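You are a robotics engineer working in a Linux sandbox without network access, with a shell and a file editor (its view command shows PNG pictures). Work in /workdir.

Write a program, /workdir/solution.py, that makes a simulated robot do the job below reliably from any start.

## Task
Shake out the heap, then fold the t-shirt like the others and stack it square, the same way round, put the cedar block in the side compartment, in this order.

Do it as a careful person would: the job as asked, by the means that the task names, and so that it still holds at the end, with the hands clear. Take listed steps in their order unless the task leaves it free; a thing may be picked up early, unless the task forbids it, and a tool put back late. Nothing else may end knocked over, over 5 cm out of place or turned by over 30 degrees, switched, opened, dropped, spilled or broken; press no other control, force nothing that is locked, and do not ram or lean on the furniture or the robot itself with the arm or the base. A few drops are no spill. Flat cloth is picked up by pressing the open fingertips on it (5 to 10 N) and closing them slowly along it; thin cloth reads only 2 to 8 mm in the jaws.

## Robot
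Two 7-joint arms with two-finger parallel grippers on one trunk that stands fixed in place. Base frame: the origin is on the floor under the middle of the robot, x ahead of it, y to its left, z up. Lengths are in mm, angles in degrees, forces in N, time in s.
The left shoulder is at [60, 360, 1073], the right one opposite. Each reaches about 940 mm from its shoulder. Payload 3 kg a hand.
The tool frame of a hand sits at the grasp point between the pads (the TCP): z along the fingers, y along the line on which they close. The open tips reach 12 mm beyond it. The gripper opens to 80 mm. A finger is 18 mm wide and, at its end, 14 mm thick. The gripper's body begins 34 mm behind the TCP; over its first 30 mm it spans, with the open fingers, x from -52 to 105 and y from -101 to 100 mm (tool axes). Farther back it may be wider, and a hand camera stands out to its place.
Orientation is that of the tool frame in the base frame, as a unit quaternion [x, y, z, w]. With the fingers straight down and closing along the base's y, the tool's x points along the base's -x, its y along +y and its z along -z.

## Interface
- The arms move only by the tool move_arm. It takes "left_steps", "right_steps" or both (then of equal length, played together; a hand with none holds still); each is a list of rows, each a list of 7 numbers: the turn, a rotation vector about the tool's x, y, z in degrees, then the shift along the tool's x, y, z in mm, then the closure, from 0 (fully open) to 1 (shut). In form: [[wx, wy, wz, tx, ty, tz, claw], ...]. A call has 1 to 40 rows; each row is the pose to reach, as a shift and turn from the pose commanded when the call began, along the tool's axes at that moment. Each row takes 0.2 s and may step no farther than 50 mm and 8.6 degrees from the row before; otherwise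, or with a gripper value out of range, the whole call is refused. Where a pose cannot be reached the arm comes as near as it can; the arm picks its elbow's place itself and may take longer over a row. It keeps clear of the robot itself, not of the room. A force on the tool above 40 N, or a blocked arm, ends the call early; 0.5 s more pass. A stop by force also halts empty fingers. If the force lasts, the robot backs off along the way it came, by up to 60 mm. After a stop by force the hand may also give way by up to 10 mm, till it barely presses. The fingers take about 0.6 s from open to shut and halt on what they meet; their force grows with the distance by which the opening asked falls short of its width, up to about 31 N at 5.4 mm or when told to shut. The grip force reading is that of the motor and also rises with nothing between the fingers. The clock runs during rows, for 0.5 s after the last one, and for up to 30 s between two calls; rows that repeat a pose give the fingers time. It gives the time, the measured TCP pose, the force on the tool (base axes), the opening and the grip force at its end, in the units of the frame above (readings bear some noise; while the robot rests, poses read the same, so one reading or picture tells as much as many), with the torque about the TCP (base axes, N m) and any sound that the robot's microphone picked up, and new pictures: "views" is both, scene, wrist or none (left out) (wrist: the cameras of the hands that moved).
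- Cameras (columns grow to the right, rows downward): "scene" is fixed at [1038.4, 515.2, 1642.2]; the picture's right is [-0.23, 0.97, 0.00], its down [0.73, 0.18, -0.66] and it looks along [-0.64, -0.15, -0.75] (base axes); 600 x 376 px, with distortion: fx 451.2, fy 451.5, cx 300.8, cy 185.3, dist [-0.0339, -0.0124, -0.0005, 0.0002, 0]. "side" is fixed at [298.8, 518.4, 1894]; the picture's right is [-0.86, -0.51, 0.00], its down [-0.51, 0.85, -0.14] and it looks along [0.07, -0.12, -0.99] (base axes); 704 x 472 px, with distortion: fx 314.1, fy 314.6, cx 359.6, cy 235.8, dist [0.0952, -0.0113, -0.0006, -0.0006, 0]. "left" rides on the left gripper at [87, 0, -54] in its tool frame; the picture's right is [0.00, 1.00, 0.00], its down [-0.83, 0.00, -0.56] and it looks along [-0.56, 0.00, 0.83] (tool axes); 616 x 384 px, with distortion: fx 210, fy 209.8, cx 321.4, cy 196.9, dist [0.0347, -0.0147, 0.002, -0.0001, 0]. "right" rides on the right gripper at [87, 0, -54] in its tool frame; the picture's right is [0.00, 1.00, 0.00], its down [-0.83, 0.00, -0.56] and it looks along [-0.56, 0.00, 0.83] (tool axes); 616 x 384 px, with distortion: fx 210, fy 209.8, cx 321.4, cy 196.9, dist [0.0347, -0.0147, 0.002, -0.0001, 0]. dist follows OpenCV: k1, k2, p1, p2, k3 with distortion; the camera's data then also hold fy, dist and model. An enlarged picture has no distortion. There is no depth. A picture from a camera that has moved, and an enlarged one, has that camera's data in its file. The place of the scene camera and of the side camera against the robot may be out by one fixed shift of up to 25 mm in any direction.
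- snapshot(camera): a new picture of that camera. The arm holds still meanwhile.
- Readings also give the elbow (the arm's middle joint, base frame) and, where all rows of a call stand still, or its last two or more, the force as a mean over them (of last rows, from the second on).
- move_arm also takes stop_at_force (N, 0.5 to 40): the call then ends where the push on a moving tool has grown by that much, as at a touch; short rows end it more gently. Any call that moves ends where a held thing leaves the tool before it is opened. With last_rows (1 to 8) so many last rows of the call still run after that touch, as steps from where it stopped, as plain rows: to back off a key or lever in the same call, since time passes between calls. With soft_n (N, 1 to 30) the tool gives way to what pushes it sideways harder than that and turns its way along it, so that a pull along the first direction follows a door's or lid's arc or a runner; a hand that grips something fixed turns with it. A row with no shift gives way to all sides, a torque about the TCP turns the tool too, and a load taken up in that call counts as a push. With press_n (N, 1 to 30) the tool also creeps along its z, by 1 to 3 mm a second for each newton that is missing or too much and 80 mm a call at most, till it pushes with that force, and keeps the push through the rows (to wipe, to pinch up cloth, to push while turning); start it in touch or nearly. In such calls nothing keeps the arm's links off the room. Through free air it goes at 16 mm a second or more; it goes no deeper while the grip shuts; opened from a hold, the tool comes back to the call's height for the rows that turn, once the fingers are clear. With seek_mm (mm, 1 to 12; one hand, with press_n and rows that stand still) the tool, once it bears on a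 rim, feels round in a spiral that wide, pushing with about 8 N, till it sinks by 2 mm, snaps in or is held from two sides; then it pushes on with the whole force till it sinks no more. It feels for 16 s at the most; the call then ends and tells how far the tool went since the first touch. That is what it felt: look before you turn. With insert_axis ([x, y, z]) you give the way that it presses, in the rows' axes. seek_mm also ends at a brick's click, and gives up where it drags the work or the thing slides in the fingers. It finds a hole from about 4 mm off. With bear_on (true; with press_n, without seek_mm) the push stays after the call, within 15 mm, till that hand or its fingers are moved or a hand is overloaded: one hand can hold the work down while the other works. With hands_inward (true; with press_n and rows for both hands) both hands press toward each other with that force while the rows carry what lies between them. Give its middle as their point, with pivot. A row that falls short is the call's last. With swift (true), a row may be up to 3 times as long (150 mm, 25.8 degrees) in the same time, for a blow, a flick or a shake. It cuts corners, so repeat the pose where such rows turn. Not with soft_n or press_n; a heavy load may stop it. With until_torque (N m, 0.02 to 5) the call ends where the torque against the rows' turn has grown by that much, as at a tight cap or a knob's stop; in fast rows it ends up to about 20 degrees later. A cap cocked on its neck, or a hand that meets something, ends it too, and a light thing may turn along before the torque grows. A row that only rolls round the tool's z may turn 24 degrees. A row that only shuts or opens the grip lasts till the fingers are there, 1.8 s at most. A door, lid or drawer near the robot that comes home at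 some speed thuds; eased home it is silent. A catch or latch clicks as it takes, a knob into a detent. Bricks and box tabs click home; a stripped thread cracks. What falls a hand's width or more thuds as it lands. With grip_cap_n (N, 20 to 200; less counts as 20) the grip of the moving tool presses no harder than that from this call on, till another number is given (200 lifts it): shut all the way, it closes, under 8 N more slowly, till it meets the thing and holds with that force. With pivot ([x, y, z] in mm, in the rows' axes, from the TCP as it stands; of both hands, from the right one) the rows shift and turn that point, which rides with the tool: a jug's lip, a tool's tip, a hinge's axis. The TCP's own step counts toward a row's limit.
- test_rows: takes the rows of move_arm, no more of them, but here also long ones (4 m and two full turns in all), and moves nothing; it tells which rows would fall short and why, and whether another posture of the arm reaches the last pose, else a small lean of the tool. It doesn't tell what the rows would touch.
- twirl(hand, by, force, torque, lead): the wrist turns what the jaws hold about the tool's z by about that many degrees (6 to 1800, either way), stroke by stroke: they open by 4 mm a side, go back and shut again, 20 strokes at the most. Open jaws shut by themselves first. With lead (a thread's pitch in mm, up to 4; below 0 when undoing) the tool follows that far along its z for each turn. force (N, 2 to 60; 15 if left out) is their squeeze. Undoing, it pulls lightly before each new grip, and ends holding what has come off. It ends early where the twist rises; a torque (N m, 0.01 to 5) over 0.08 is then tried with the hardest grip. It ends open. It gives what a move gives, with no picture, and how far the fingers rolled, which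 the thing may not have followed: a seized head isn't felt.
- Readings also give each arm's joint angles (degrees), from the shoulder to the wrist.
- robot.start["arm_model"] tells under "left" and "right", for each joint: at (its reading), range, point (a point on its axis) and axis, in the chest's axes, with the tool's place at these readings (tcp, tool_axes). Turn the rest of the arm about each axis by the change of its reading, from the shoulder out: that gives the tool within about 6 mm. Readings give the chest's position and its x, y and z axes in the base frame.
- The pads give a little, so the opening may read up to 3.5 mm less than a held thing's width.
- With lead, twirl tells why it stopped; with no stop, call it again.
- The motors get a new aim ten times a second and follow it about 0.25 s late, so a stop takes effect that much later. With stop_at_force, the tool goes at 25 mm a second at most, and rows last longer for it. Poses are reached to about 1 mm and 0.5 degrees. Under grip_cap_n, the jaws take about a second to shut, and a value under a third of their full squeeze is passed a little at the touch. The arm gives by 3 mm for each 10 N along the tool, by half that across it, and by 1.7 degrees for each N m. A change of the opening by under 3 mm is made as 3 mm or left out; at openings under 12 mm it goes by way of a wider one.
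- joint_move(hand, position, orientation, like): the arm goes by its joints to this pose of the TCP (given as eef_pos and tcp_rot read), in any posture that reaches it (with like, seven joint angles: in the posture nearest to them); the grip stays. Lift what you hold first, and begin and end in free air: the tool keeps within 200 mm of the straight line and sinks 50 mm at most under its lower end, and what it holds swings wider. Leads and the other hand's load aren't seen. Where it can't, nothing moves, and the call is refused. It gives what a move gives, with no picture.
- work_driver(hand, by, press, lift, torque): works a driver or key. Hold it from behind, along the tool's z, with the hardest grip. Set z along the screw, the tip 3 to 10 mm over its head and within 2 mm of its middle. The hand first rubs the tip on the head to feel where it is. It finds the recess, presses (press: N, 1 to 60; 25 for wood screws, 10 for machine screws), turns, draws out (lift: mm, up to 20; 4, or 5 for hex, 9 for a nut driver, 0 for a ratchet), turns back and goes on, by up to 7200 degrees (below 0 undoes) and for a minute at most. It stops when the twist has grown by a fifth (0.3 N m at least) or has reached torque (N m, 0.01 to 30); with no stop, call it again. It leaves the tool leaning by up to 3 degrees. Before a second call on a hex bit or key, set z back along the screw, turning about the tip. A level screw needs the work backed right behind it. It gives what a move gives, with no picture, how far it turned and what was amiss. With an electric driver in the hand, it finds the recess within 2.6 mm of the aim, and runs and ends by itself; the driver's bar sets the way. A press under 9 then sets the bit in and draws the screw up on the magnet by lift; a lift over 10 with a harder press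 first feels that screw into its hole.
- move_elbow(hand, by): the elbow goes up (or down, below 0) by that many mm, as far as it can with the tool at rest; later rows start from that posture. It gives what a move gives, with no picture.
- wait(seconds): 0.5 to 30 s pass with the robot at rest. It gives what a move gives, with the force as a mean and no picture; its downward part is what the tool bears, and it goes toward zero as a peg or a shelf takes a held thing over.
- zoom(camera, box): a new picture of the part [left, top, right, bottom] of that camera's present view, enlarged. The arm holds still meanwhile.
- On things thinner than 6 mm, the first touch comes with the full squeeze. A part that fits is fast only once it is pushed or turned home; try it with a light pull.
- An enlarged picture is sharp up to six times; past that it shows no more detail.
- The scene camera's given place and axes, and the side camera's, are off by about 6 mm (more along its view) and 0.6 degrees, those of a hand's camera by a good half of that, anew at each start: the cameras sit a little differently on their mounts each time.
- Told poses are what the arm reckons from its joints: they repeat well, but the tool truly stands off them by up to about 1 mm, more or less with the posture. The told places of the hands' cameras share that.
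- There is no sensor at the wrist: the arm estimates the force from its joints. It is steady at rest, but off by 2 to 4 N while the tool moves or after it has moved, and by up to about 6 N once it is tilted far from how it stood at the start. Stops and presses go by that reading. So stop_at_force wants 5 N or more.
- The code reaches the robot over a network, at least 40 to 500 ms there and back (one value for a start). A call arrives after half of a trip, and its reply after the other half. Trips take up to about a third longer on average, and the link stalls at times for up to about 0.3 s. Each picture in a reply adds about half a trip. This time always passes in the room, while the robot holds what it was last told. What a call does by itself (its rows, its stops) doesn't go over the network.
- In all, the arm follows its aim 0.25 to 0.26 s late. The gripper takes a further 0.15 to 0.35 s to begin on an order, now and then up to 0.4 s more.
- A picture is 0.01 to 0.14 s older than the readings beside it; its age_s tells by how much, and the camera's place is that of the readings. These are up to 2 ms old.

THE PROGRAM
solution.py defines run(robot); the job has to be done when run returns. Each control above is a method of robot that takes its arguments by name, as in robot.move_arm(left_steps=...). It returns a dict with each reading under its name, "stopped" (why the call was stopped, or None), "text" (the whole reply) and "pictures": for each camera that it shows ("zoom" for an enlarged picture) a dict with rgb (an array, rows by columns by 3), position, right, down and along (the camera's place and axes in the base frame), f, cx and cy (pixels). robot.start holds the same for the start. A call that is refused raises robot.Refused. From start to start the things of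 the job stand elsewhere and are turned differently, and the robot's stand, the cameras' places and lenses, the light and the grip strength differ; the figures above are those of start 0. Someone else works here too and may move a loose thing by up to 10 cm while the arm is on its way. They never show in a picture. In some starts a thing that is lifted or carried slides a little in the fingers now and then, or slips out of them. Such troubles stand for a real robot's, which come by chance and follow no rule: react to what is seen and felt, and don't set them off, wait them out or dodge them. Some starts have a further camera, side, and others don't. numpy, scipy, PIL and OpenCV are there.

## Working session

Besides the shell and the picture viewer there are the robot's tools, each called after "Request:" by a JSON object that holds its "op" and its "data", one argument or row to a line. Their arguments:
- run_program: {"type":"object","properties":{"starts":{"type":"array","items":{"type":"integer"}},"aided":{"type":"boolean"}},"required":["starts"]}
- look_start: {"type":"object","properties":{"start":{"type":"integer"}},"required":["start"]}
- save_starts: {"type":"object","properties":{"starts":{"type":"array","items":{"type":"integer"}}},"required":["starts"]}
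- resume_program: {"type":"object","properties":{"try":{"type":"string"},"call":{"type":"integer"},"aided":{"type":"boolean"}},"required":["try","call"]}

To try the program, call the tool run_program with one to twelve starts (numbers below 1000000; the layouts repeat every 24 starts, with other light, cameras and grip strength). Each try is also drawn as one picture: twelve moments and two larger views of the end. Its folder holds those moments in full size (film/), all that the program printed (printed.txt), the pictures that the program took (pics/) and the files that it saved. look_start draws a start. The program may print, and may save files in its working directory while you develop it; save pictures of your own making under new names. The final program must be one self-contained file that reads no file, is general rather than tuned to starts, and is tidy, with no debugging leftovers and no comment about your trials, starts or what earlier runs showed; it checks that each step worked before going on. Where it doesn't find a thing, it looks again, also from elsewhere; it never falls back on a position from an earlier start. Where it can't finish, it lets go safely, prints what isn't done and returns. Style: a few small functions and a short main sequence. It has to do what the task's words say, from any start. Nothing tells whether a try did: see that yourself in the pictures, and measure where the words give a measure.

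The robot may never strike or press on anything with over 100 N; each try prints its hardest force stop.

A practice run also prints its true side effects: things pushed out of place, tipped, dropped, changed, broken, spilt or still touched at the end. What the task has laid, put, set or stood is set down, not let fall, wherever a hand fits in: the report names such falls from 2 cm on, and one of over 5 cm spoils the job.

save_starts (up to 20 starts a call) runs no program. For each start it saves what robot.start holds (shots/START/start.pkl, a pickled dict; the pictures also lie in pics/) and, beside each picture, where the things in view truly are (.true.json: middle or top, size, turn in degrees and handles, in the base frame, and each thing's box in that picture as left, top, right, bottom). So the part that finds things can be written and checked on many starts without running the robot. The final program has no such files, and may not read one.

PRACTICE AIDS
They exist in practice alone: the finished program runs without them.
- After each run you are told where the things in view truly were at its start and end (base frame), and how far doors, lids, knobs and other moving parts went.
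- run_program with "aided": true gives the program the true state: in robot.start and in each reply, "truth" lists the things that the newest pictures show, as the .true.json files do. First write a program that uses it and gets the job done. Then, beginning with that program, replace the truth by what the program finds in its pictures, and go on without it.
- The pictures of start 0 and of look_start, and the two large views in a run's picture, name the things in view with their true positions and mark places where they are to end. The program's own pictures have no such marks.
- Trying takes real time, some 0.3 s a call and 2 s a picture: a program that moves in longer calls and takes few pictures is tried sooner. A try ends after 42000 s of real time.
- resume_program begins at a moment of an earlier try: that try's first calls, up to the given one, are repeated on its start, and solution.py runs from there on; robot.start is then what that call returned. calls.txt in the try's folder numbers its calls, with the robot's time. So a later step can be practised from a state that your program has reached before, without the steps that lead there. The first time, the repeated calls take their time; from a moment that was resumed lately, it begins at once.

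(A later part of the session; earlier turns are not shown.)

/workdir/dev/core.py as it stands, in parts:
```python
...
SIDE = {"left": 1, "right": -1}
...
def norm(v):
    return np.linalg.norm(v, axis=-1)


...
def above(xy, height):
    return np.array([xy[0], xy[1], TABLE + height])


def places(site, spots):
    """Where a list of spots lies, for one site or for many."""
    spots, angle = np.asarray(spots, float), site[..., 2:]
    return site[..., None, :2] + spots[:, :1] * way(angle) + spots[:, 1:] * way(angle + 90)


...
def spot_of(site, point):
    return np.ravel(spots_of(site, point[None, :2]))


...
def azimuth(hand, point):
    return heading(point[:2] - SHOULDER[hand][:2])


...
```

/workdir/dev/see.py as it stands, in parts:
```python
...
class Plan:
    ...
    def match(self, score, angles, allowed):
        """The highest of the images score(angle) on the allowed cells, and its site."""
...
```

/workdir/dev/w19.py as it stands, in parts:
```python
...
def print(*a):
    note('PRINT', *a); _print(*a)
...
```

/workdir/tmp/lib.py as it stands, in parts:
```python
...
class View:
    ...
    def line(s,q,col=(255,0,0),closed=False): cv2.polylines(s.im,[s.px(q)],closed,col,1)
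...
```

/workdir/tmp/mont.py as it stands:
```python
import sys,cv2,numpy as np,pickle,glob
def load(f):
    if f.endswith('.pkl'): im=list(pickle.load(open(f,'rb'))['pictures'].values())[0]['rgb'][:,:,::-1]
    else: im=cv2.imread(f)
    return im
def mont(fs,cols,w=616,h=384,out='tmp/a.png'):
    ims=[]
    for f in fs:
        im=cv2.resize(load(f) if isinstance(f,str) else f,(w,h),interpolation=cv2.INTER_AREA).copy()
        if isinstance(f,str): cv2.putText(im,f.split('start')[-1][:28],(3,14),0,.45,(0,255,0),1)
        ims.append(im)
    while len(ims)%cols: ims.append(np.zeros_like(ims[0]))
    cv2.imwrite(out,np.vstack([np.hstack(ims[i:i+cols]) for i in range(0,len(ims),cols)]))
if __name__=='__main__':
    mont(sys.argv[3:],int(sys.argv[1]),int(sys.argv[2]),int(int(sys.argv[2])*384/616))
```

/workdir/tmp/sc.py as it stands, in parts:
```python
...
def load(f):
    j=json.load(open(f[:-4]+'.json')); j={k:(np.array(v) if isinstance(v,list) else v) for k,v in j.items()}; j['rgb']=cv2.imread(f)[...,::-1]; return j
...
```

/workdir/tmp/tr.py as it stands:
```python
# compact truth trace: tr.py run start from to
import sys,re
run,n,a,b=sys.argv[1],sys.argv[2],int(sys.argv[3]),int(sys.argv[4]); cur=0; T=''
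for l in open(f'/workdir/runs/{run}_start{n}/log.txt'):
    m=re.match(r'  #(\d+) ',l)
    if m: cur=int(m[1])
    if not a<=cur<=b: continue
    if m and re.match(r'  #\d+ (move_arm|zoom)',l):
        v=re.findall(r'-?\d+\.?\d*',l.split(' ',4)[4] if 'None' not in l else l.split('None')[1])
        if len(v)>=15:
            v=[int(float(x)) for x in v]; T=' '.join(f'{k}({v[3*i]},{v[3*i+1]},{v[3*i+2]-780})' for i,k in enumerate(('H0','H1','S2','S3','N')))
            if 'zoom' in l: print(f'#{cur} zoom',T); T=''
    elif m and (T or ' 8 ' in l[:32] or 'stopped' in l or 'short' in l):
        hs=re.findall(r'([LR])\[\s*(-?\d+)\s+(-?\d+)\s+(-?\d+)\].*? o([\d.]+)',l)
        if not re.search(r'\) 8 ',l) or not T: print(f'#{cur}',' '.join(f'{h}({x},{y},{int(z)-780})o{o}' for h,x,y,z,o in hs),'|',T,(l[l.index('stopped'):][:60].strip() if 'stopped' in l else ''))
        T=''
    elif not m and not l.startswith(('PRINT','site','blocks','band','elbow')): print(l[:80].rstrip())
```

View /workdir/tmp/b.png

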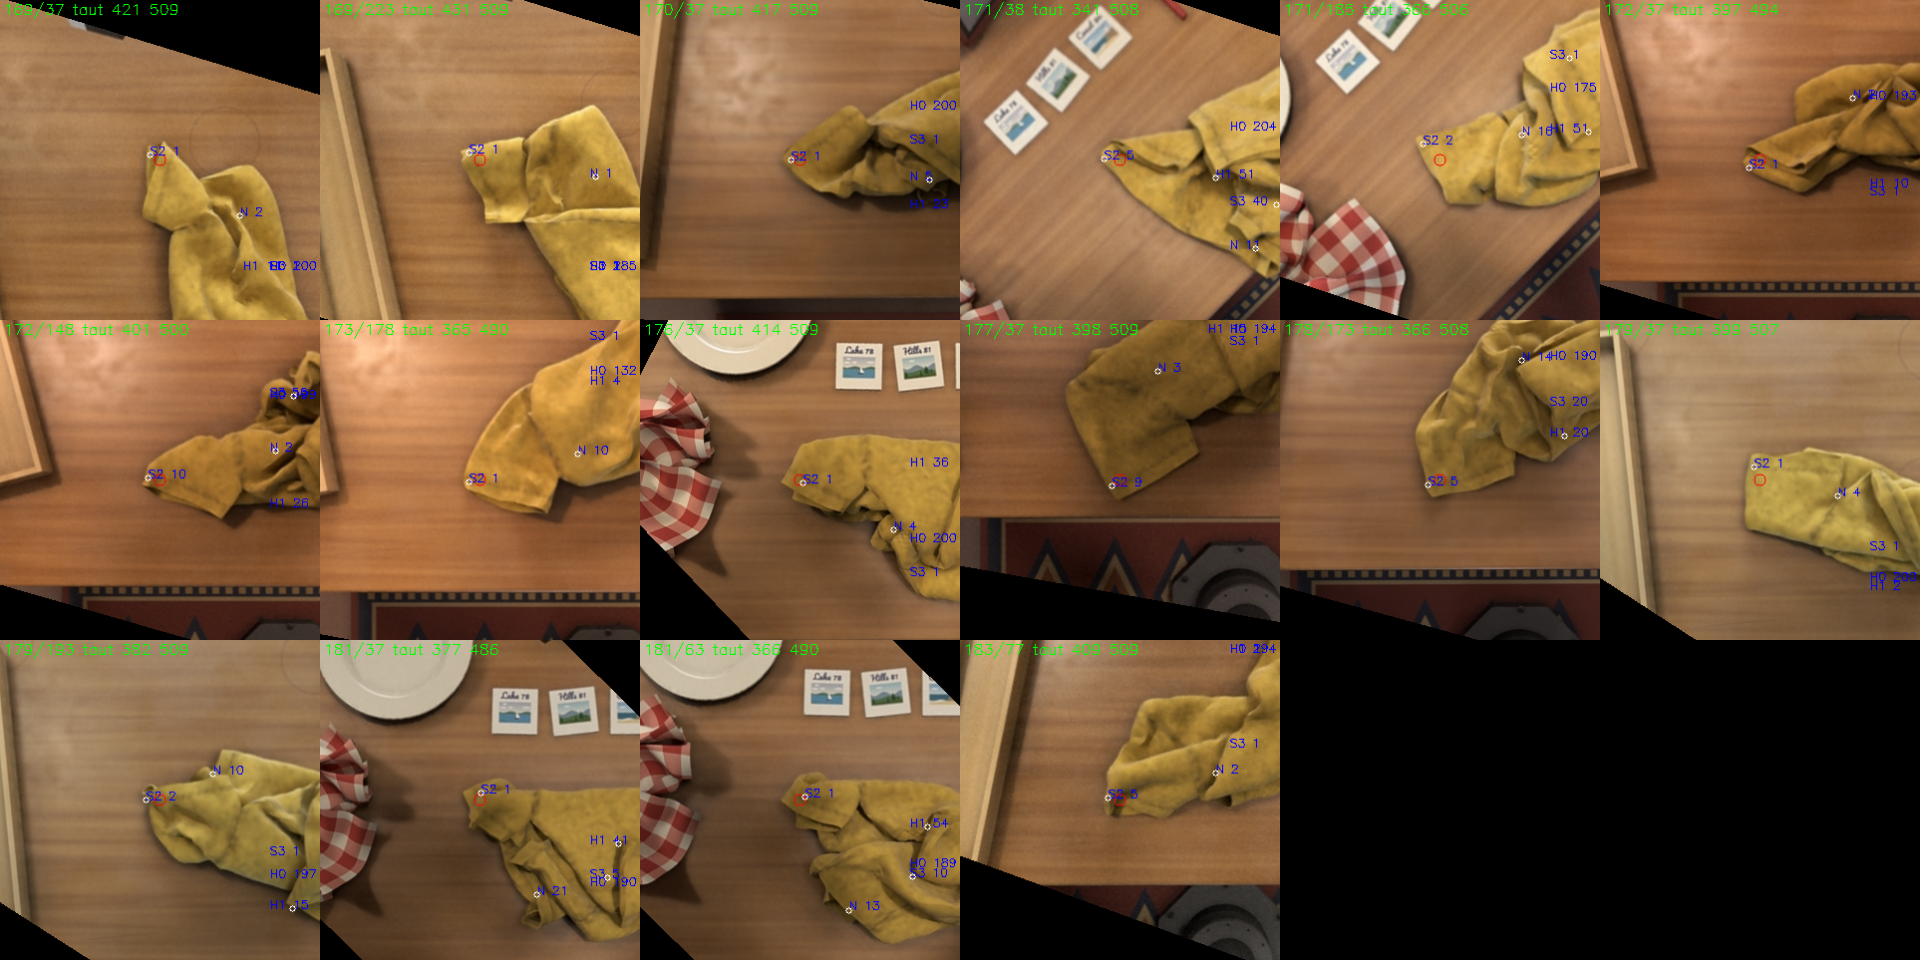

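View /workdir/tmp/a.png

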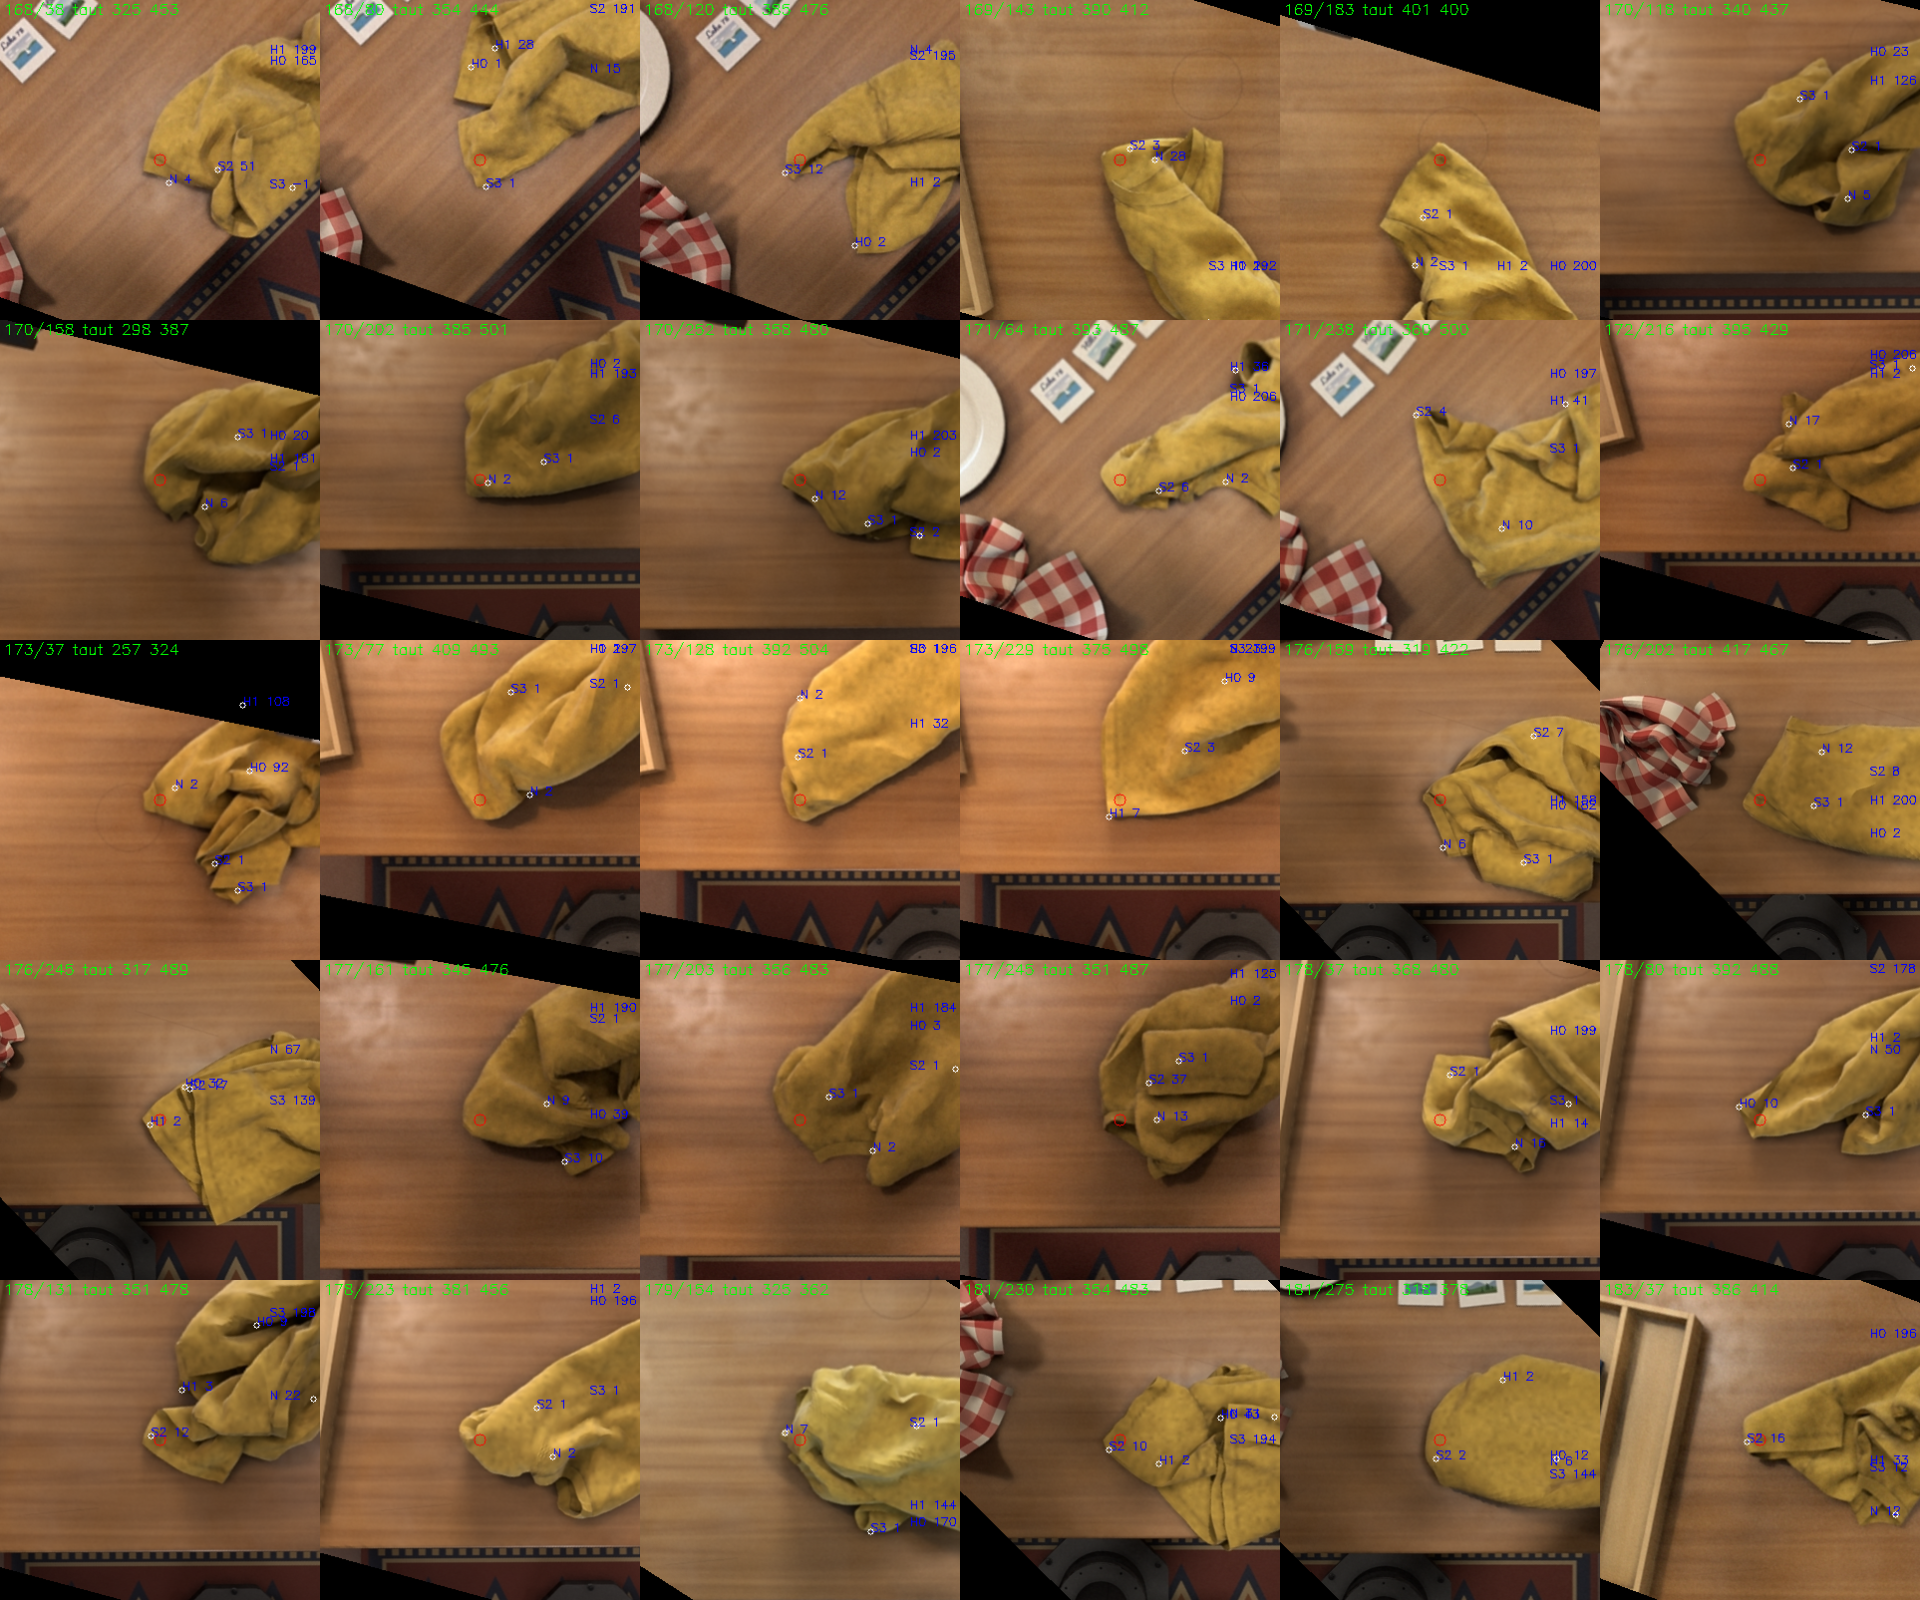

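```bash
cd /workdir && cat > tmp/h2.py <<'E'
from lib import *
def T(l):
    v=[float(x) for x in re.findall(r'-?\d+\.?\d*',l.split('None' if 'None' in l else ('right' if 'right' in l else 'left'))[1])]
    return np.array(v[:15]).reshape(5,3) if len(v)>=15 else None
def hands(l): return {h:(np.array(p.split(),float),float(o)) for h,p,o in re.findall(r'([LR])\[(.*?)\].*? o([\d.]+)',l)}
K=('H0','H1','S2','S3','N')
for run in sys.argv[1:]:
  for d in sorted(glob.glob(f'runs/{run}_start*')):
    n=int(d.split('start')[1]); L=open(d+'/log.txt').read().split('\n'); first=True
    for i,l in enumerate(L):
      if l.startswith('AGAIN'): first=True
      if l.startswith('taut') and first:
        first=False
        k=max(j for j in range(i) if L[j].startswith('tip left')); s=max(j for j in range(k) if L[j].startswith('site'))
        site=np.array(re.search(r'\[(.*?)\]',L[s])[1].split(),float)
        ev=[(T(L[j]),hands(L[j+1])['R'][0]) for j in range(s,k) if 'move_arm None' in L[j] and T(L[j]) is not None and 'R' in hands(L[j+1])]
        if len(ev)<3: continue
        t,p=ev[-3]; held=np.argmin(norm(t-p))
        if held>1 or norm(t-p)[held]>45 or norm(t-p)[1-held]<150: continue
        S=2+held; f=lambda q:str(np.int32([*spot_of(site,q),q[2]-780]))
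        q=np.array(re.search(r'\[(.*?)\]',L[k])[1].split(),float)
        print(n,K[held],'len S',int(p[2]-t[S,2]),'N',int(p[2]-t[4,2]),'| at',int(ev[-2][1][2]-780),'S',f(ev[-2][0][S]),'N',f(ev[-2][0][4]),'| end S',f(ev[-1][0][S]),'N',f(ev[-1][0][4]),'pinch',np.int32(spot_of(site,q)),l.split()[2],'TUCK' if spot_of(site,ev[-1][0][S])[0]-spot_of(site,q)[0]>12 else '')
E
python3 tmp/h2.py 016 018 019 | sed 's/  */ /g'
```

```text
120 H1 len S 495 N 435 | at 500 S [62 6 4] N [-1 4 62] | end S [32 22 1] N [12 15 19] pinch [-31 105] 492 TUCK
122 H0 len S 493 N 437 | at 499 S [-43 29 11] N [51 -5 73] | end S [-63 36 5] N [ 78 -22 2] pinch [-46 43] 507 
124 H0 len S 505 N 438 | at 499 S [-25 83 4] N [ 36 -33 73] | end S [ -1 132 15] N [ 66 -21 12] pinch [ 4 125] 509 
125 H0 len S 476 N 419 | at 499 S [80 49 36] N [ 41 -17 90] | end S [59 77 1] N [ 81 -13 10] pinch [57 30] 507 
126 H0 len S 508 N 435 | at 502 S [33 35 6] N [61 50 69] | end S [ 0 44 1] N [53 37 2] pinch [-32 -18] 496 TUCK
128 H0 len S 493 N 427 | at 500 S [12 23 6] N [ 43 -47 71] | end S [ 6 12 6] N [ 96 -55 2] pinch [20 12] 508 
130 H0 len S 495 N 440 | at 500 S [58 20 11] N [ 58 -12 67] | end S [-14 39 1] N [75 6 1] pinch [-33 -4] 509 TUCK
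131 H0 len S 488 N 439 | at 500 S [-42 34 7] N [57 3 66] | end S [-77 97 9] N [45 18 18] pinch [-63 85] 509 
134 H0 len S 501 N 441 | at 499 S [50 74 11] N [ 10 -61 71] | end S [46 97 1] N [ 48 -45 2] pinch [ 4 30] 508 TUCK
139 H0 len S 501 N 436 | at 497 S [14 63 6] N [22 7 69] | end S [-3 52 1] N [ 41 -11 5] pinch [-32 6] 495 TUCK
145 H0 len S 486 N 431 | at 499 S [-60 11 23] N [-5 93 82] | end S [-55 8 1] N [ 31 103 8] pinch [-43 12] 510 
146 H0 len S 495 N 440 | at 498 S [-39 -43 14] N [65 22 68] | end S [-64 -33 11] N [79 39 7] pinch [-47 -24] 510 
147 H0 len S 485 N 424 | at 500 S [-10 33 16] N [67 12 77] | end S [ 6 62 2] N [107 31 2] pinch [17 17] 494 
148 H0 len S 470 N 419 | at 496 S [-33 25 33] N [69 14 87] | end S [-19 40 13] N [88 35 3] pinch [-7 38] 498 
148 H0 len S 470 N 406 | at 500 S [ 50 -60 36] N [-2 79 97] | end S [ 9 -62 3] N [70 90 7] pinch [-1 -4] 493 
148 H0 len S 440 N 371 | at 500 S [-69 1 68] N [ 50 53 139] | end S [-13 -2 2] N [163 54 1] pinch [ 0 -5] 492 
153 H0 len S 492 N 426 | at 500 S [-44 53 14] N [52 4 83] | end S [-38 79 16] N [82 15 9] pinch [-26 82] 508 
155 H0 len S 496 N 434 | at 500 S [-2 36 4] N [76 29 66] | end S [14 52 1] N [87 33 2] pinch [18 50] 496 
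157 H0 len S 479 N 408 | at 500 S [-25 44 19] N [ 57 -24 89] | end S [ 0 37 1] N [135 35 6] pinch [10 38] 500 
159 H0 len S 492 N 435 | at 499 S [42 82 15] N [ 17 -14 73] | end S [41 94 1] N [ 41 -14 19] pinch [-2 61] 504 TUCK
159 H0 len S 397 N 395 | at 499 S [-34 50 105] N [ 2 50 109] | end S [79 53 1] N [117 37 1] pinch [52 9] 433 TUCK
167 H0 len S 486 N 431 | at 498 S [-65 100 27] N [33 -5 77] | end S [-41 135 10] N [76 -6 13] pinch [-32 128] 510 
167 H0 len S 484 N 408 | at 500 S [-30 45 21] N [-31 -50 98] | end S [-36 79 11] N [ 45 -43 23] pinch [-26 82] 509 
169 H0 len S 496 N 433 | at 499 S [-49 43 12] N [40 58 80] | end S [-64 9 1] N [41 55 2] pinch [-53 15] 509 
169 H0 len S 474 N 418 | at 500 S [ 6 -42 32] N [-54 -6 82] | end S [-19 -21 3] N [ 5 -5 27] pinch [-15 -37] 412 
169 H0 len S 486 N 422 | at 499 S [22 22 28] N [ -5 -15 93] | end S [17 13 1] N [ 56 -20 2] pinch [-24 62] 400 TUCK
169 H0 len S 503 N 459 | at 499 S [-23 -76 2] N [ 23 -10 48] | end S [-71 -76 1] N [22 22 1] pinch [-59 -70] 509 
170 H0 len S 488 N 429 | at 502 S [-8 78 22] N [ 79 -14 91] | end S [-45 96 1] N [80 16 5] pinch [-37 92] 509 
170 H1 len S 349 N 291 | at 500 S [ 38 86 166] N [-53 5 218] | end S [198 77 1] N [135 22 6] pinch [103 69] 387 TUCK
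170 H1 len S 478 N 450 | at 500 S [ 87 -16 37] N [-40 -18 59] | end S [57 -9 1] N [-4 -5 2] pinch [-11 1] 501 TUCK
170 H1 len S 464 N 403 | at 499 S [87 -5 49] N [-57 40 104] | end S [75 3 1] N [35 51 12] pinch [29 75] 480 TUCK
171 H0 len S 471 N 388 | at 499 S [43 70 26] N [ -9 -42 108] | end S [36 90 5] N [136 -67 11] pinch [50 81] 508 
171 H0 len S 468 N 391 | at 501 S [-27 1 31] N [ -8 -23 108] | end S [13 26 6] N [81 3 2] pinch [-17 55] 487 TUCK
171 H0 len S 479 N 415 | at 500 S [ 4 73 18] N [ -5 -47 87] | end S [ 25 103 4] N [ 52 -46 10] pinch [16 30] 500 
172 H0 len S 491 N 429 | at 499 S [-12 4 15] N [69 43 84] | end S [-36 28 1] N [91 65 2] pinch [-23 33] 494 
172 H0 len S 495 N 434 | at 500 S [-44 19 12] N [91 -6 74] | end S [-44 25 10] N [93 10 2] pinch [-32 19] 500 
172 H0 len S 498 N 442 | at 500 S [ 57 -44 5] N [ 2 2 57] | end S [ 11 -19 1] N [21 26 17] pinch [-26 -20] 429 TUCK
173 H1 len S 493 N 421 | at 500 S [78 63 15] N [-69 -9 86] | end S [58 81 1] N [ 7 -17 2] pinch [-37 10] 493 TUCK
173 H0 len S 493 N 419 | at 500 S [30 36 16] N [44 76 92] | end S [ 4 55 1] N [ 44 104 2] pinch [-21 17] 504 TUCK
176 H0 len S 532 N 462 | at 499 S [-41 48 1] N [ 35 -27 35] | end S [-41 50 1] N [58 5 4] pinch [-44 54] 509 
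176 H1 len S 492 N 438 | at 500 S [ 43 -32 10] N [ 5 38 61] | end S [ 7 -20 1] N [12 36 12] pinch [-50 -17] 467 TUCK
177 H0 len S 490 N 432 | at 502 S [ 23 -50 26] N [83 17 79] | end S [-40 -24 9] N [71 43 3] pinch [-30 -23] 509 
177 H1 len S 448 N 393 | at 499 S [ 44 -14 59] N [ 14 38 113] | end S [ 87 -20 10] N [109 40 9] pinch [42 69] 476 TUCK
177 H1 len S 468 N 410 | at 501 S [56 70 50] N [-39 -23 107] | end S [68 63 1] N [ 70 -10 2] pinch [29 62] 483 TUCK
178 H0 len S 490 N 430 | at 501 S [35 78 20] N [-8 0 80] | end S [41 87 1] N [ 66 -11 16] pinch [ 9 50] 480 TUCK
178 H0 len S 470 N 393 | at 499 S [ 28 -14 32] N [118 50 117] | end S [-3 -6 5] N [147 63 14] pinch [10 -8] 508 
178 H0 len S 493 N 430 | at 500 S [ 47 -14 7] N [ 14 -46 70] | end S [60 25 1] N [ 50 -28 2] pinch [-8 23] 456 TUCK
179 H0 len S 481 N 425 | at 501 S [-80 68 26] N [-34 24 77] | end S [-36 41 1] N [56 28 4] pinch [-27 29] 507 
179 H0 len S 512 N 439 | at 499 S [ 2 -22 1] N [ 1 30 56] | end S [-23 22 2] N [41 63 10] pinch [-8 25] 509 
181 H0 len S 496 N 434 | at 500 S [-28 67 1] N [ 61 -12 68] | end S [ 3 80 1] N [ 68 -24 21] pinch [ 2 73] 486 
181 H0 len S 500 N 440 | at 499 S [15 55 1] N [-20 -24 57] | end S [15 57 1] N [ 69 -60 13] pinch [10 54] 490 
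183 H0 len S 502 N 431 | at 503 S [ 9 32 2] N [ 62 -75 80] | end S [-18 89 16] N [ 70 -63 12] pinch [-5 83] 414 
183 H0 len S 489 N 435 | at 501 S [-61 -25 10] N [ -1 -39 67] | end S [-47 2 5] N [ 62 -39 2] pinch [-38 -6] 509 
```

```bash
cd /workdir; sh() { sed -n "$2,$3p" runs/019_start$1/log.txt | grep -v -E "^(band|PRINT)" | cut -c1-$4; }; for spec in "181 could.not.get" "176 something.hard" "171 arm.was.blocked"; do set -- $spec; a=$(grep -n "^AGAIN.*$2" runs/019_start$1/log.txt | head -1 | cut -d: -f1); echo "== $1"; sh $1 $((a-9)) $((a)) 330; done
```

```text
== 181
  #145 t=332.1 (9410) move_elbow L[ 454 -177  988] F[ 1 -1  0] o7.0 j[121  61 -82 106  65  59  -5] 
elbow right -112
  #146 t=333.1 (9450) move_elbow R[ 551 -216 1024] F[-2  0 -1] o7.3 j[  96   30  -91  120   38   75 -168] 
  #147 move_arm None [[493, -206, 821], [575, -243, 850], [507, -223, 871], [564, -215, 847]] [ 558 -200  814] 0.11 1047.0
  #147 t=333.9 (9481) 4 L[ 454 -178  998] F[ 5 -2  2] o7.0 j[121  60 -83 106  64  60  -5] R[ 552 -216 1038] F[-3  1 -2] o7.3 j[  98   29  -93  119   37   77 -167]  left hand out of reach, approached as far as the arm can: row 1 (row 1: the arm would meet the other arm; short by 13.0 mm and 0.0 degrees)
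elbow left -224
  #148 t=334.9 (9520) move_elbow L[ 454 -178  998] F[ 4 -1  2] o7.0 j[121  66 -87 105  70  65  -7] 
elbow right -137
  #149 t=335.8 (9548) move_elbow R[ 552 -216 1038] F[-3  1 -2] o7.3 j[  98   29  -93  119   37   77 -167] 
AGAIN an arm could not get where it was to go ['  File "solution.py", line 838, in carry', '    ~~~~~~~~~^^^^^^^^^^^^^^^^^^', '    raise Failure("an arm could not get where it was to go")']
== 176
tray 0.131 [ 485.7  432.5 -115.6]
  #97 t=257.8 (6128) 8 L[ 442 -160  934] F[-1 -1  0] o67.6 j[ 53  21   2 114 -14  33  43] 
  #98 t=262.3 (6145) joint_move R[ 599 -228  936] F[0 1 1] o79.4 j[  -8   18   20  116    2   59 -146] 
  #99 t=263.9 (6152) 1 R[ 598 -228  936] F[-1  0  2] o67.6 j[  -8   18   20  116    2   59 -146] 
  #100 t=267.3 (6211) 6 L[ 470 -174  818] F[ 0 -1  2] o67.6 j[ 53  38   0 107 -17  24  44] R[ 570 -215  811] F[-1  0  1] o67.6 j[   5   27    9  122    6   42 -149]  left hand out of reach, approached as far as the arm can: row 6 (row 6: the arm would meet the other arm; short by 8.0 mm and 0.0 degrees)
elbow left -1
  #101 t=269.2 (6292) move_elbow L[ 470 -174  818] F[0 0 1] o67.6 j[ 22  45  34 104 -55  35  67] 
elbow right 28
  #102 t=271.4 (6394) move_elbow R[ 570 -215  810] F[0 0 1] o67.6 j[  54   35  -40  120   41   52 -172] 
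AGAIN a finger came down on something hard ['    ~~~~~^^^^^^^^^^^^^^^^^^^^^^^^^^^^^^^^^^^^^^^^^^^^^^^^^^^^^^^^^^^^^^^^^^^^^^^^^^^^^^^^^^^^^^^^^^^^^^^^^^^^^^^^^^^^^^^^^^', '                                     ^^^^^^^^^^^^^^^^^^^^^^^^^^^^^^^^^^^^^^^^^^^^^^^^^^^^^^^^^^^^^^^^^^^^^^', '    raise Failure("a finger came down on someth
== 171
tray 0.141 [379.5 539.2 -97.9]
  #300 t=776.3 (19696) joint_move L[564 175 936] F[-1  2  0] o79.9 j[ 30   6 -10 137  19  26 -47] 
  #301 t=777.7 (19704) 1 L[564 175 936] F[-1  2  0] o68.0 j[ 30   6 -10 137  19  27 -48] 
  #302 t=780.9 (19723) joint_move R[670  43 936] F[0 1 0] o79.9 j[  24   42    9   76    8   64 -102] 
  #303 t=782.2 (19732) 1 R[670  43 935] F[ 2  0 -1] o68.0 j[  24   42   10   76    8   64 -102] 
  #304 t=784.5 (19768) 6 L[585 150 811] F[-1  0  0] o68.0 j[ 23  27   1 130  29  12 -55] R[650  68 811] F[0 0 1] o68.0 j[  26   52   10   78    7   51 -101] 
  #305 t=798.6 (20845) 12 L[587 147 799] F[-1  2  8] o7.2 j[ 22  29   2 129  29  11 -56] R[651  69 798] F[1 3 9] o3.2 j[  26   54   10   78    7   50 -101] 
  #306 t=800.8 (21024) 1 R[652  68 798] F[-1 -1  0] o68.4 j[  25   54   10   78    7   49 -101] 
  #307 t=801.9 (21095) 1 R[648  69 808] F[1 0 0] o68.4 j[  25   53   11   79    7   51 -101] stopped in row 1 (right hand): the arm was blocked; the commanded pose is now the measured one
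AGAIN stopped in row 1 (right hand): the arm was blocked; the commanded pose is now the measured one ['  File "solution.py", line 801, in pinch', '    ~~~~~~~~~^^^^^^^^^^^^^^^^^^^^^^^^^^^^^^^^^^^^^^^^^^^^^^^^^^^^^^^^^', '    raise Failure(stopped)']
```

```bash
cd /workdir && L=runs/019_start181/log.txt; a=$(grep -n "^strip" $L | head -1 | cut -d: -f1); sed -n "$((a+18)),$((a+42))p" $L | grep -v -E "^(band|PRINT)" | cut -c1-290 | sed -E 's/ out of reach, approached as far as the arm can//' ; echo; for r in 018_start152 018_start157 016_start128 014_start104 014_start112; do echo $r; grep -E "other arm" runs/$r/log.txt | head -3 | cut -c1-200; done; echo; for d in runs/019_start*; do echo -n "${d#runs/019_start}:$(grep -c 'other arm' $d/log.txt)/$(grep -c 'short by' $d/log.txt) "; done
```

```text
  #122 zoom left [[409, -360, 782], [475, -390, 782], [510, -65, 789], [610, -74, 788]] [585   1 782] 0.47 809.0
tray 0.132 [ 482.7  446.6 -112.7]
  #123 t=293.4 (8051) 8 L[ 427 -161  937] F[2 2 2] o68.1 j[ 68  20 -13 116  -6  32  38] 
  #124 t=298.2 (8068) joint_move R[ 581 -228  936] F[-1  0 -1] o80.1 j[  -8   15   20  120    4   58 -146] 
  #125 t=299.5 (8072) 1 R[ 581 -229  936] F[-1  0 -1] o68.1 j[  -8   15   20  120    4   58 -146] 
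  #126 t=301.8 (8089) 6 L[ 455 -173  810] F[ 3 -1  0] o68.1 j[ 64  38 -10 110  -4  21  36] R[ 551 -215  809] F[-1  1  0] o68.1 j[   5   25   10  126    7   41 -148] 
  #127 t=312.5 (8603) 12 L[ 455 -178  798] F[1 0 6] o7.5 j[ 63  40  -9 108  -4  20  36] R[ 551 -216  798] F[0 0 8] o8.1 j[   4   27   10  126    6   38 -147] 
  #128 move_arm None [[415, -313, 782], [485, -348, 782], [497, -103, 789], [599, -110, 788]] [569 -34 782] 0.38 859.0
  #128 t=313.9 (8666) 4 L[ 453 -176  845] F[4 1 1] o7.0 j[ 65  34 -11 111  -5  22  37] R[ 549 -213  848] F[-1  1  0] o7.3 j[   4   19   11  128    7   42 -147] stopped in row 4 (left hand): the arm was blocked (hand on the other arm); the commanded pose is now the measu
elbow left -33
  #129 t=315.3 (8715) move_elbow L[ 453 -177  844] F[ 1 -1 -1] o7.0 j[ 81  37 -26 111  16  23  22] 
elbow right 26
  #130 t=317.4 (8799) move_elbow R[ 549 -214  847] F[-1  0  0] o7.3 j[  64   30  -50  126   41   52 -171] 
  #131 t=318.4 (8851) 2 L[ 454 -178  880] F[ 3 -1 -2] o7.0 j[ 82  33 -28 112  14  25  23] R[ 552 -216  879] F[ 0  1 -1] o7.3 j[  67   26  -53  126   36   53 -167] 
  #132 move_arm None [[450, -257, 782], [519, -291, 782], [484, -179, 788], [586, -167, 802]] [554 -90 783] 0.25 946.0
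  #132 t=319.4 (8903) 7 L[ 454 -178  925] F[ 2 -1  0] o7.0 j[ 86  29 -33 112  13  30  24] R[ 552 -217  937] F[-2 -1 -1] o7.3 j[  73   18  -61  126   28   58 -161]  left hand: row 2 (row 2: the arm would meet the other arm; short by 12.0 mm and
elbow left -76
  #133 t=320.7 (8964) move_elbow L[ 454 -178  926] F[ 3  2 -1] o7.0 j[102  37 -50 111  34  34  10] 
elbow right -75
  #134 t=321.9 (9008) move_elbow R[ 552 -216  937] F[-1 -2  0] o7.3 j[  84   29  -74  125   40   64 -170] 
  #135 move_arm None [[475, -237, 782], [546, -259, 782], [501, -215, 799], [579, -181, 805]] [ 558 -117  782] 0.2 970.0
  #135 t=322.7 (9040) 6 L[ 454 -177  940] F[2 0 0] o7.0 j[103  35 -51 110  32  35  11] R[ 551 -217  961] F[-1  0  0] o7.3 j[  88   27  -78  124   38   66 -168]  left hand: row 1 (row 1: the arm would meet the other arm; short by 11.0 mm and 0.
elbow left -126
  #136 t=323.8 (9079) move_elbow L[ 454 -178  940] F[1 0 0] o7.0 j[110  42 -60 109  44  39   4] 
elbow right -126

018_start152
018_start157
016_start128
  #98 t=259.4 (6651) 4 L[ 484 -166  804] F[-1  0  1] o4.2 j[ 51  40   0 106 -18  23  47] R[ 580 -196  804] F[0 0 0] o6.6 j[   9   30    7  119    7   43 -150] stopped in row 2 (left hand): the arm was
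<run_path>.Failure: stopped in row 2 (left hand): the arm was blocked (arm near the other arm); the commanded pose is now the measured one
014_start104
014_start112
  #100 t=201.0 (4655) 4 L[639  62 909] F[-7 10 -9] o39.9 j[ 13  30  16 103 -10  49 -30] R[684 -30 910] F[  7 -12   6] o39.9 j[-22  72  78  84 -70  80 -58]  left hand out of reach, approached as far as
  #101 t=201.8 (4658) 4 L[639  62 902] F[-9 11 -6] o39.9 j[ 13  30  16 103 -11  48 -29] R[684 -30 903] F[  6 -12   6] o39.9 j[-21  73  77  84 -70  79 -58]  left hand out of reach, approached as far as
  #102 t=202.6 (4661) 4 L[638  61 890] F[-8 12 -7] o39.9 j[ 13  31  16 104 -11  47 -29] R[684 -30 892] F[  6 -13   6] o39.9 j[-21  73  76  84 -70  78 -58]  left hand out of reach, approached as far as

168:0/0 169:0/0 170:0/0 171:4/3 172:0/0 173:0/0 176:8/8 177:0/0 178:0/0 179:2/2 181:20/19 183:0/0 
```

```bash
cd /workdir && python3 tmp/hs.py 019 2>&1 | sed 's/  */ /g' | cut -c1-150; python3 tmp/tr.py 019 168 139 160 | cut -c1-170
```

```text
019 169 ['6.1', '6.8'] [-114.2 -90.9] [116.5 101.4] [230.7 192.4] misfit 7 bulge 14 [[-75, 
 strip H0[-187 4 1] H1[-191 -52 2] S2[109 52 1] S3[150 -35 9] N[209 2 2]
 297 297 100 H0[-22 32 116] H1[ -2 -16 121] S2[ -6 47 136] S3[ 25 -25 137] N[37 0 95]
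 77 77 100 H0[122 38 48] H1[139 -18 59] S2[135 55 58] S3[157 -14 69] N[184 2 48]
019 169 ['8.0', '6.8'] [-114.3 -106.4] [115.6 101.3] [230. 207.7] misfit 19 bulge 17 [[-78,
 strip H0[-207 12 12] H1[-193 -50 2] S2[104 57 1] S3[134 -50 8] N[215 12 2]
 297 296 100 H0[-12 44 85] H1[-15 -13 115] S2[ 28 1 124] S3[ 23 -33 154] N[31 19 87]
 77 76 102 H0[165 50 61] H1[134 -20 48] S2[156 0 65] S3[129 -38 79] N[187 12 48]
019 171 ['6.1', '6.5'] [-124.1 -132.7] [109. 63.6] [233.1 196.3] misfit 38 bulge 18 [[-90,
 strip H0[ 0 0 -160] H1[ -6 -54 -183] S2[105 33 1] S3[162 -33 14] N[211 -13 5]
 296 298 96 H0[10 31 88] H1[-67 -40 93] S2[ 0 -9 128] S3[ 11 -44 128] N[ 22 -18 99]
 76 98 100 H0[171 20 51] H1[121 -71 49] S2[123 -27 65] S3[150 -52 61] N[173 -22 49]
019 172 ['3.8', '6.8'] [-115.1 -101.4] [130.9 100.3] [246. 201.6] misfit 17 bulge 26 [[-72,
 strip H0[-119 -5 -51] H1[-128 -31 -44] S2[99 35 9] S3[139 -27 19] N[225 12 2]
 298 297 98 H0[-38 -6 125] H1[-17 -13 121] S2[ 3 3 141] S3[ 23 6 136] N[ 56 -13 82]
 77 76 98 H0[114 0 53] H1[121 -17 52] S2[133 6 59] S3[147 24 67] N[210 5 55]
019 177 ['4.3', '7.6'] [-133.1 -113.7] [108.4 100.5] [241.5 214.2] misfit 25 bulge 13 [[-89,
 strip H0[-149 -1 -51] H1[-140 2 -28] S2[100 5 1] S3[139 -24 7] N[220 0 2]
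 298 297 102 H0[-19 -8 129] H1[-10 3 143] S2[ 7 -33 150] S3[ 24 -26 180] N[31 10 96]
 76 96 104 H0[121 -3 54] H1[123 1 66] S2[123 -39 60] S3[118 -40 77] N[198 -9 48]
019 179 ['4.0', '6.9'] [-117.3 -116.3] [122.7 101.1] [240. 217.4] misfit 28 bulge 18 [[-88,
 strip H0[-179 5 2] H1[-152 -19 2] S2[119 25 1] S3[141 -25 6] N[223 9 2]
 296 298 104 H0[-30 -36 130] H1[-26 -20 123] S2[-15 -24 139] S3[ -5 -16 136] N[25 -5 70]
 76 78 103 H0[119 -21 59] H1[123 -16 52] S2[130 -23 53] S3[128 0 56] N[200 -10 49]
019 179 ['7.3', '7.6'] [-120.1 -94.7] [112.7 109.8] [232.8 204.5] misfit 16 bulge 10 [[-79,
 strip H0[-182 34 2] H1[-192 -53 2] S2[125 69 1] S3[132 -58 7] N[219 7 2]
 298 295 109 H0[-15 61 109] H1[-12 -34 110] S2[ 0 44 141] S3[ 21 -23 149] N[26 13 93]
 77 76 109 H0[134 56 58] H1[138 -45 53] S2[132 41 59] S3[136 -23 69] N[187 7 48]
019 183 ['4.2', '6.8'] [-114.4 -96.1] [120.2 100.3] [234.6 196.4] misfit 7 bulge 7 [[-81, -
 strip H0[-171 23 -21] H1[-189 -19 2] S2[118 32 1] S3[153 -26 14] N[200 2 2]
 297 298 98 H0[-9 66 92] H1[ -2 -22 104] S2[-19 21 135] S3[ 22 -5 129] N[26 0 98]
 77 77 101 H0[172 60 56] H1[155 -19 59] S2[126 20 50] S3[156 -7 74] N[174 -2 49]
#139 zoom H0(600,692,9) H1(556,377,6) S2(308,371,-45) S3(297,802,16) N(399,569,6)
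flat 0.74 [439.1 575.4  84. ]
AGAIN the shirt does not lie flat ['  File "solution.py", line 1140, in stack_sh
#141 zoom H0(600,692,9) H1(556,377,6) S2(308,371,-45) S3(297,802,16) N(399,569,6)
tip left [590.1 680.3] 32 [0.]
#144 L(593,681,15)o2.6 |  
#145 L(595,683,566)o2.6 | H0(607,690,562) H1(599,676,256) S2(589,578,62) S3(624,660,233) N(564,761,145) 
#147 L(834,-62,512)o2.6 | H0(845,-68,521) H1(836,-51,208) S2(849,-122,1) S3(857,-51,160) N(776,41,79) 
#148 L(604,200,30)o2.6 | H0(617,193,25) H1(543,99,-213) S2(421,207,-406) S3(523,114,-230) N(574,145,-332) 
#153 zoom H0(622,205,-748) H1(513,95,-778) S2(375,224,-778) S3(633,5,-776) N(590,165,-778)
AGAIN the shirt is not where it was ['    ~~~~~~~~~^^^^^^^^^^^^^^^^^^^^^^^^', '
#155 zoom H0(622,205,-748) H1(513,95,-778) S2(375,224,-778) S3(633,5,-776) N(590,165,-778)
```

```bash
cd /workdir && for n in 169 170 172 176 178 183; do grep -B2 -E "^taut" runs/019_start$n/log.txt | grep -v "move_arm None" | sed -E 's/ j\[[^]]*\]//g; s/t=[0-9.]+ \([0-9]+\)//; s/stopped in row ([0-9]) \((l|r).*/STOP\2/; s/[LR]\[[^]]*\]//g' | tr -s ' ' | tr '\n' ' ' | sed 's/--/\n/g' | sed "s/^/$n /" | cut -c1-150; echo; done | grep -E "taut [0-9]+ (3[0-9][0-9]|4[0-8][0-9])" | grep -v -E "taut (390|3[0-3][0-9]) (3|429|43)" | head -40; grep -h "^site" runs/019_start171/log.txt | awk '{print}' | sed -n '1,8p' | cut -c1-200; grep -h -A3 "^strip" runs/019_start171/log.txt | head -0; grep -h "^site" runs/019_start171/log.txt | awk 'NF>12 && NF<22' | tail -4 | cut -c1-200
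```

```text
169   #148 3 F[-2 0 -1] o3.4 F[-2 0 -2] o3.0   #149 2 F[ 1 0 -1] o3.4 F[ 0 -1 1] o3.0 STOPr taut 390 412 
169   #188 4 F[ 0 3 -3] o3.4 F[ 0 -2 -2] o3.8   #189 2 F[ 0 1 -1] o3.4 F[ 1 -2 0] o3.8 STOPl taut 401 400 
169   #258 4 F[ 0 1 -1] o3.8 F[-2 -1 -1] o3.0   #259 1 F[-1 -2 -1] o3.8 F[ 1 1 -2] o3.0 STOPl taut 347 374 
170   #55 7 F[-2 1 2] o1.6 F[3 0 1] o2.4   #56 2 F[ 0 -2 1] o1.6 F[1 3 1] o2.4 STOPl taut 331 415 
170   #73 16 F[-1 0 3] o3.6 F[2 1 1] o1.8   #74 2 F[-3 -2 3] o3.6 F[6 2 2] o1.8  taut 334 403 
170   #123 6 F[-1 -1 1] o3.6 F[2 0 1] o2.6   #124 2 F[-2 -2 2] o3.6 F[1 3 0] o2.6 STOPr taut 340 437 
170   #164 3 F[0 0 1] o2.8 F[1 2 3] o4.4 STOPr taut 298 387 
170   #168 1 F[ 0 -1 3] o2.8 F[1 2 2] o4.4   #169 1 F[-1 -3 2] o2.8 F[2 5 2] o4.4 STOPr taut 377 399 
170   #220 4 F[-2 1 0] o3.6 F[1 0 1] o2.8   #221 2 F[-2 -2 1] o3.6 F[2 4 2] o2.8 STOPl taut 278 354 
170   #257 4 F[ 1 -1 1] o2.8 F[3 0 1] o3.6   #258 2 F[-1 -1 1] o2.8 F[1 4 3] o3.6 STOPr taut 358 480 
172   #221 7 F[-2 0 -1] o3.4 F[ 1 0 -1] o3.0   #222 2 F[-2 0 -1] o3.4 F[1 0 2] o3.0 STOPr taut 395 429 
176   #55 5 F[-1 -2 0] o2.2 F[-1 -2 -1] o1.9   #56 2 F[-1 -4 0] o2.2 F[0 2 0] o1.9 STOPr taut 330 402 
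176   #73 16 F[ 0 -1 0] o2.5 F[-1 2 -1] o2.2   #74 1 F[-2 -2 1] o2.5 F[0 3 0] o2.2 STOPr taut 356 397 
176   #165 4 F[-1 -1 0] o3.4 F[0 3 0] o2.5 STOPr taut 319 422 
176   #169 3 F[2 0 2] o3.4 F[-2 1 0] o2.5   #170 1 F[-2 -2 -1] o3.4 F[-1 4 0] o2.5 STOPr taut 390 425 
176   #207 16 F[-2 -1 1] o3.1 F[-2 2 0] o3.4   #208 2 F[-2 -2 0] o3.1 F[-1 3 -1] o3.4 STOPl taut 417 467 
176   #251 4 F[-1 -1 0] o2.5 F[ 0 4 -2] o3.7 STOPl taut 317 489 
178  #42 7 F[-2 1 -1] o3.0 F[-1 1 -1] o4.1   #43 2 F[ 0 -2 -1] o3.0 F[-2 1 -1] o4.3 STOPl taut 368 480 
178   #85 9 F[-2 0 1] o3.0 F[-1 0 0] o3.2   #86 2 F[-1 -2 -1] o3.0 F[-2 3 -1] o3.2 STOPl taut 392 488 
178   #98 6 F[ 0 0 -1] o3.2 F[-2 -1 -2] o3.2   #99 2 F[ 0 -2 -1] o3.2 F[0 4 0] o3.2 STOPr taut 326 407 
178   #136 9 F[-1 -1 -1] o3.2 F[ 0 0 -1] o3.0   #137 2 F[ 0 -2 -2] o3.2 F[-1 4 1] o3.0 STOPr taut 351 478 
178   #191 5 F[ 0 -1 -1] o3.2 F[0 0 1] o2.7   #192 2 F[ 0 -1 -1] o3.2 F[-1 1 0] o2.7 STOPl taut 295 351 
178   #228 9 F[0 0 0] o4.9 F[ 0 -1 0] o3.2   #229 2 F[-1 -2 -1] o4.9 F[0 5 0] o3.5 STOPl taut 381 456 
183  #42 8 F[-1 2 1] o3.2 F[1 0 0] o3.2   #43 2 F[-1 1 3] o3.2 F[ 2 0 -1] o3.2 STOPl taut 386 414 
183   #125 11 F[-2 2 2] o4.2 F[0 0 0] o3.2   #126 1 F[-3 2 2] o4.0 F[ 2 1 -1] o3.2 STOPl taut 355 386 
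site [655.5 119.4  44.6 385.  537.5 -99.2] [  0 -18  44  90 254 236  20 201 120 -13 126 200 202 281 251   7 -17 -16 -37  30]
site [585.2 224.3 -45.1] [162  18  20  18  21  32 145 105]
site [698.4 184.4 -63.1] [ 61  75 113  77  58  85 794 186]
site [351.3 611.8  -4.1] [200  40 106  48 164  58 198]
site [560.2 619.5 186.7] [ 62 -31  58   0  12  92 209 -15 -12]
site [698.4 184.4 -63.1] [ 61  75 113  77  58  85 794 186]
site [351.3 611.8  -4.1] [200  40 106  48 164  58 198]
site [560.2 619.5 186.7] [ 62 -31  58   0  12  92 209 -15 -12]
site [560.6 619.5 186.6] [ 62 -31  58   0  12  93 210 -16 -11]
site [698.4 184.4 -63.1] [ 61  75 113  77  58  85 794 186]
site [560.6 619.5 186.6] [ 62 -31  58   0  12  93 210 -16 -11]
site [383.3 537.1 -98.8] [-10 126 200 202 265 247   8 -17 -18 -37  30]
```

```bash
cd /workdir && cat > tmp/hp.py <<'E'
# the hem pinch of fold_sides, close up
from lib import *
def hands(l): return {h:(np.array(p.split(),float),float(o),np.array(j.split(),float)) for h,p,o,j in re.findall(r'([LR])\[(.*?)\].*? o([\d.]+) j\[(.*?)\]',l)}
ims=[];W=300
for run in sys.argv[2:]:
  for d in sorted(glob.glob(f'runs/{run}_start*')):
    n=int(d.split('start')[1]); L=open(d+'/log.txt').read().split('\n')
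    for i,l in enumerate(L):
      if l.startswith('neck'):
        f=max(j for j in range(i) if L[j].startswith('flat')); z=[int(m[1]) for x in L[:f] if (m:=re.match(r'  #(\d+) zoom',x))][-1]
        pic=pickle.load(open(glob.glob(f'{d}/{z:03d}_*.pkl')[0],'rb'))['pictures']['zoom']; H=sys.argv[1]
        g=next((x for x in L[i:i+14] if len(hands(x))==2 and hands(x)[H][1]<15),None)
        if not g: continue
        p,o,j=hands(g)[H]; h={'L':'left','R':'right'}[H]; s=np.array([*p[:2],azimuth(h,p)+SIDE[h]*j[6]])
        v=View(pic,above(p,6),110,W,f'{n}/{z} o{o}')
        for sg in(1,-1): v.line(places(s,[(-9,20*sg),(9,20*sg),(9,34*sg),(-9,34*sg)]),(0,0,255),True)
        ims.append(cv2.resize(v.im,(W,W)))
while len(ims)%6: ims.append(0*ims[0])
cv2.imwrite('tmp/a.png',np.vstack([np.hstack(ims[i:i+6]) for i in range(0,len(ims),6)]))
E
python3 tmp/hp.py R 018 019
```

```text
(no output)
```

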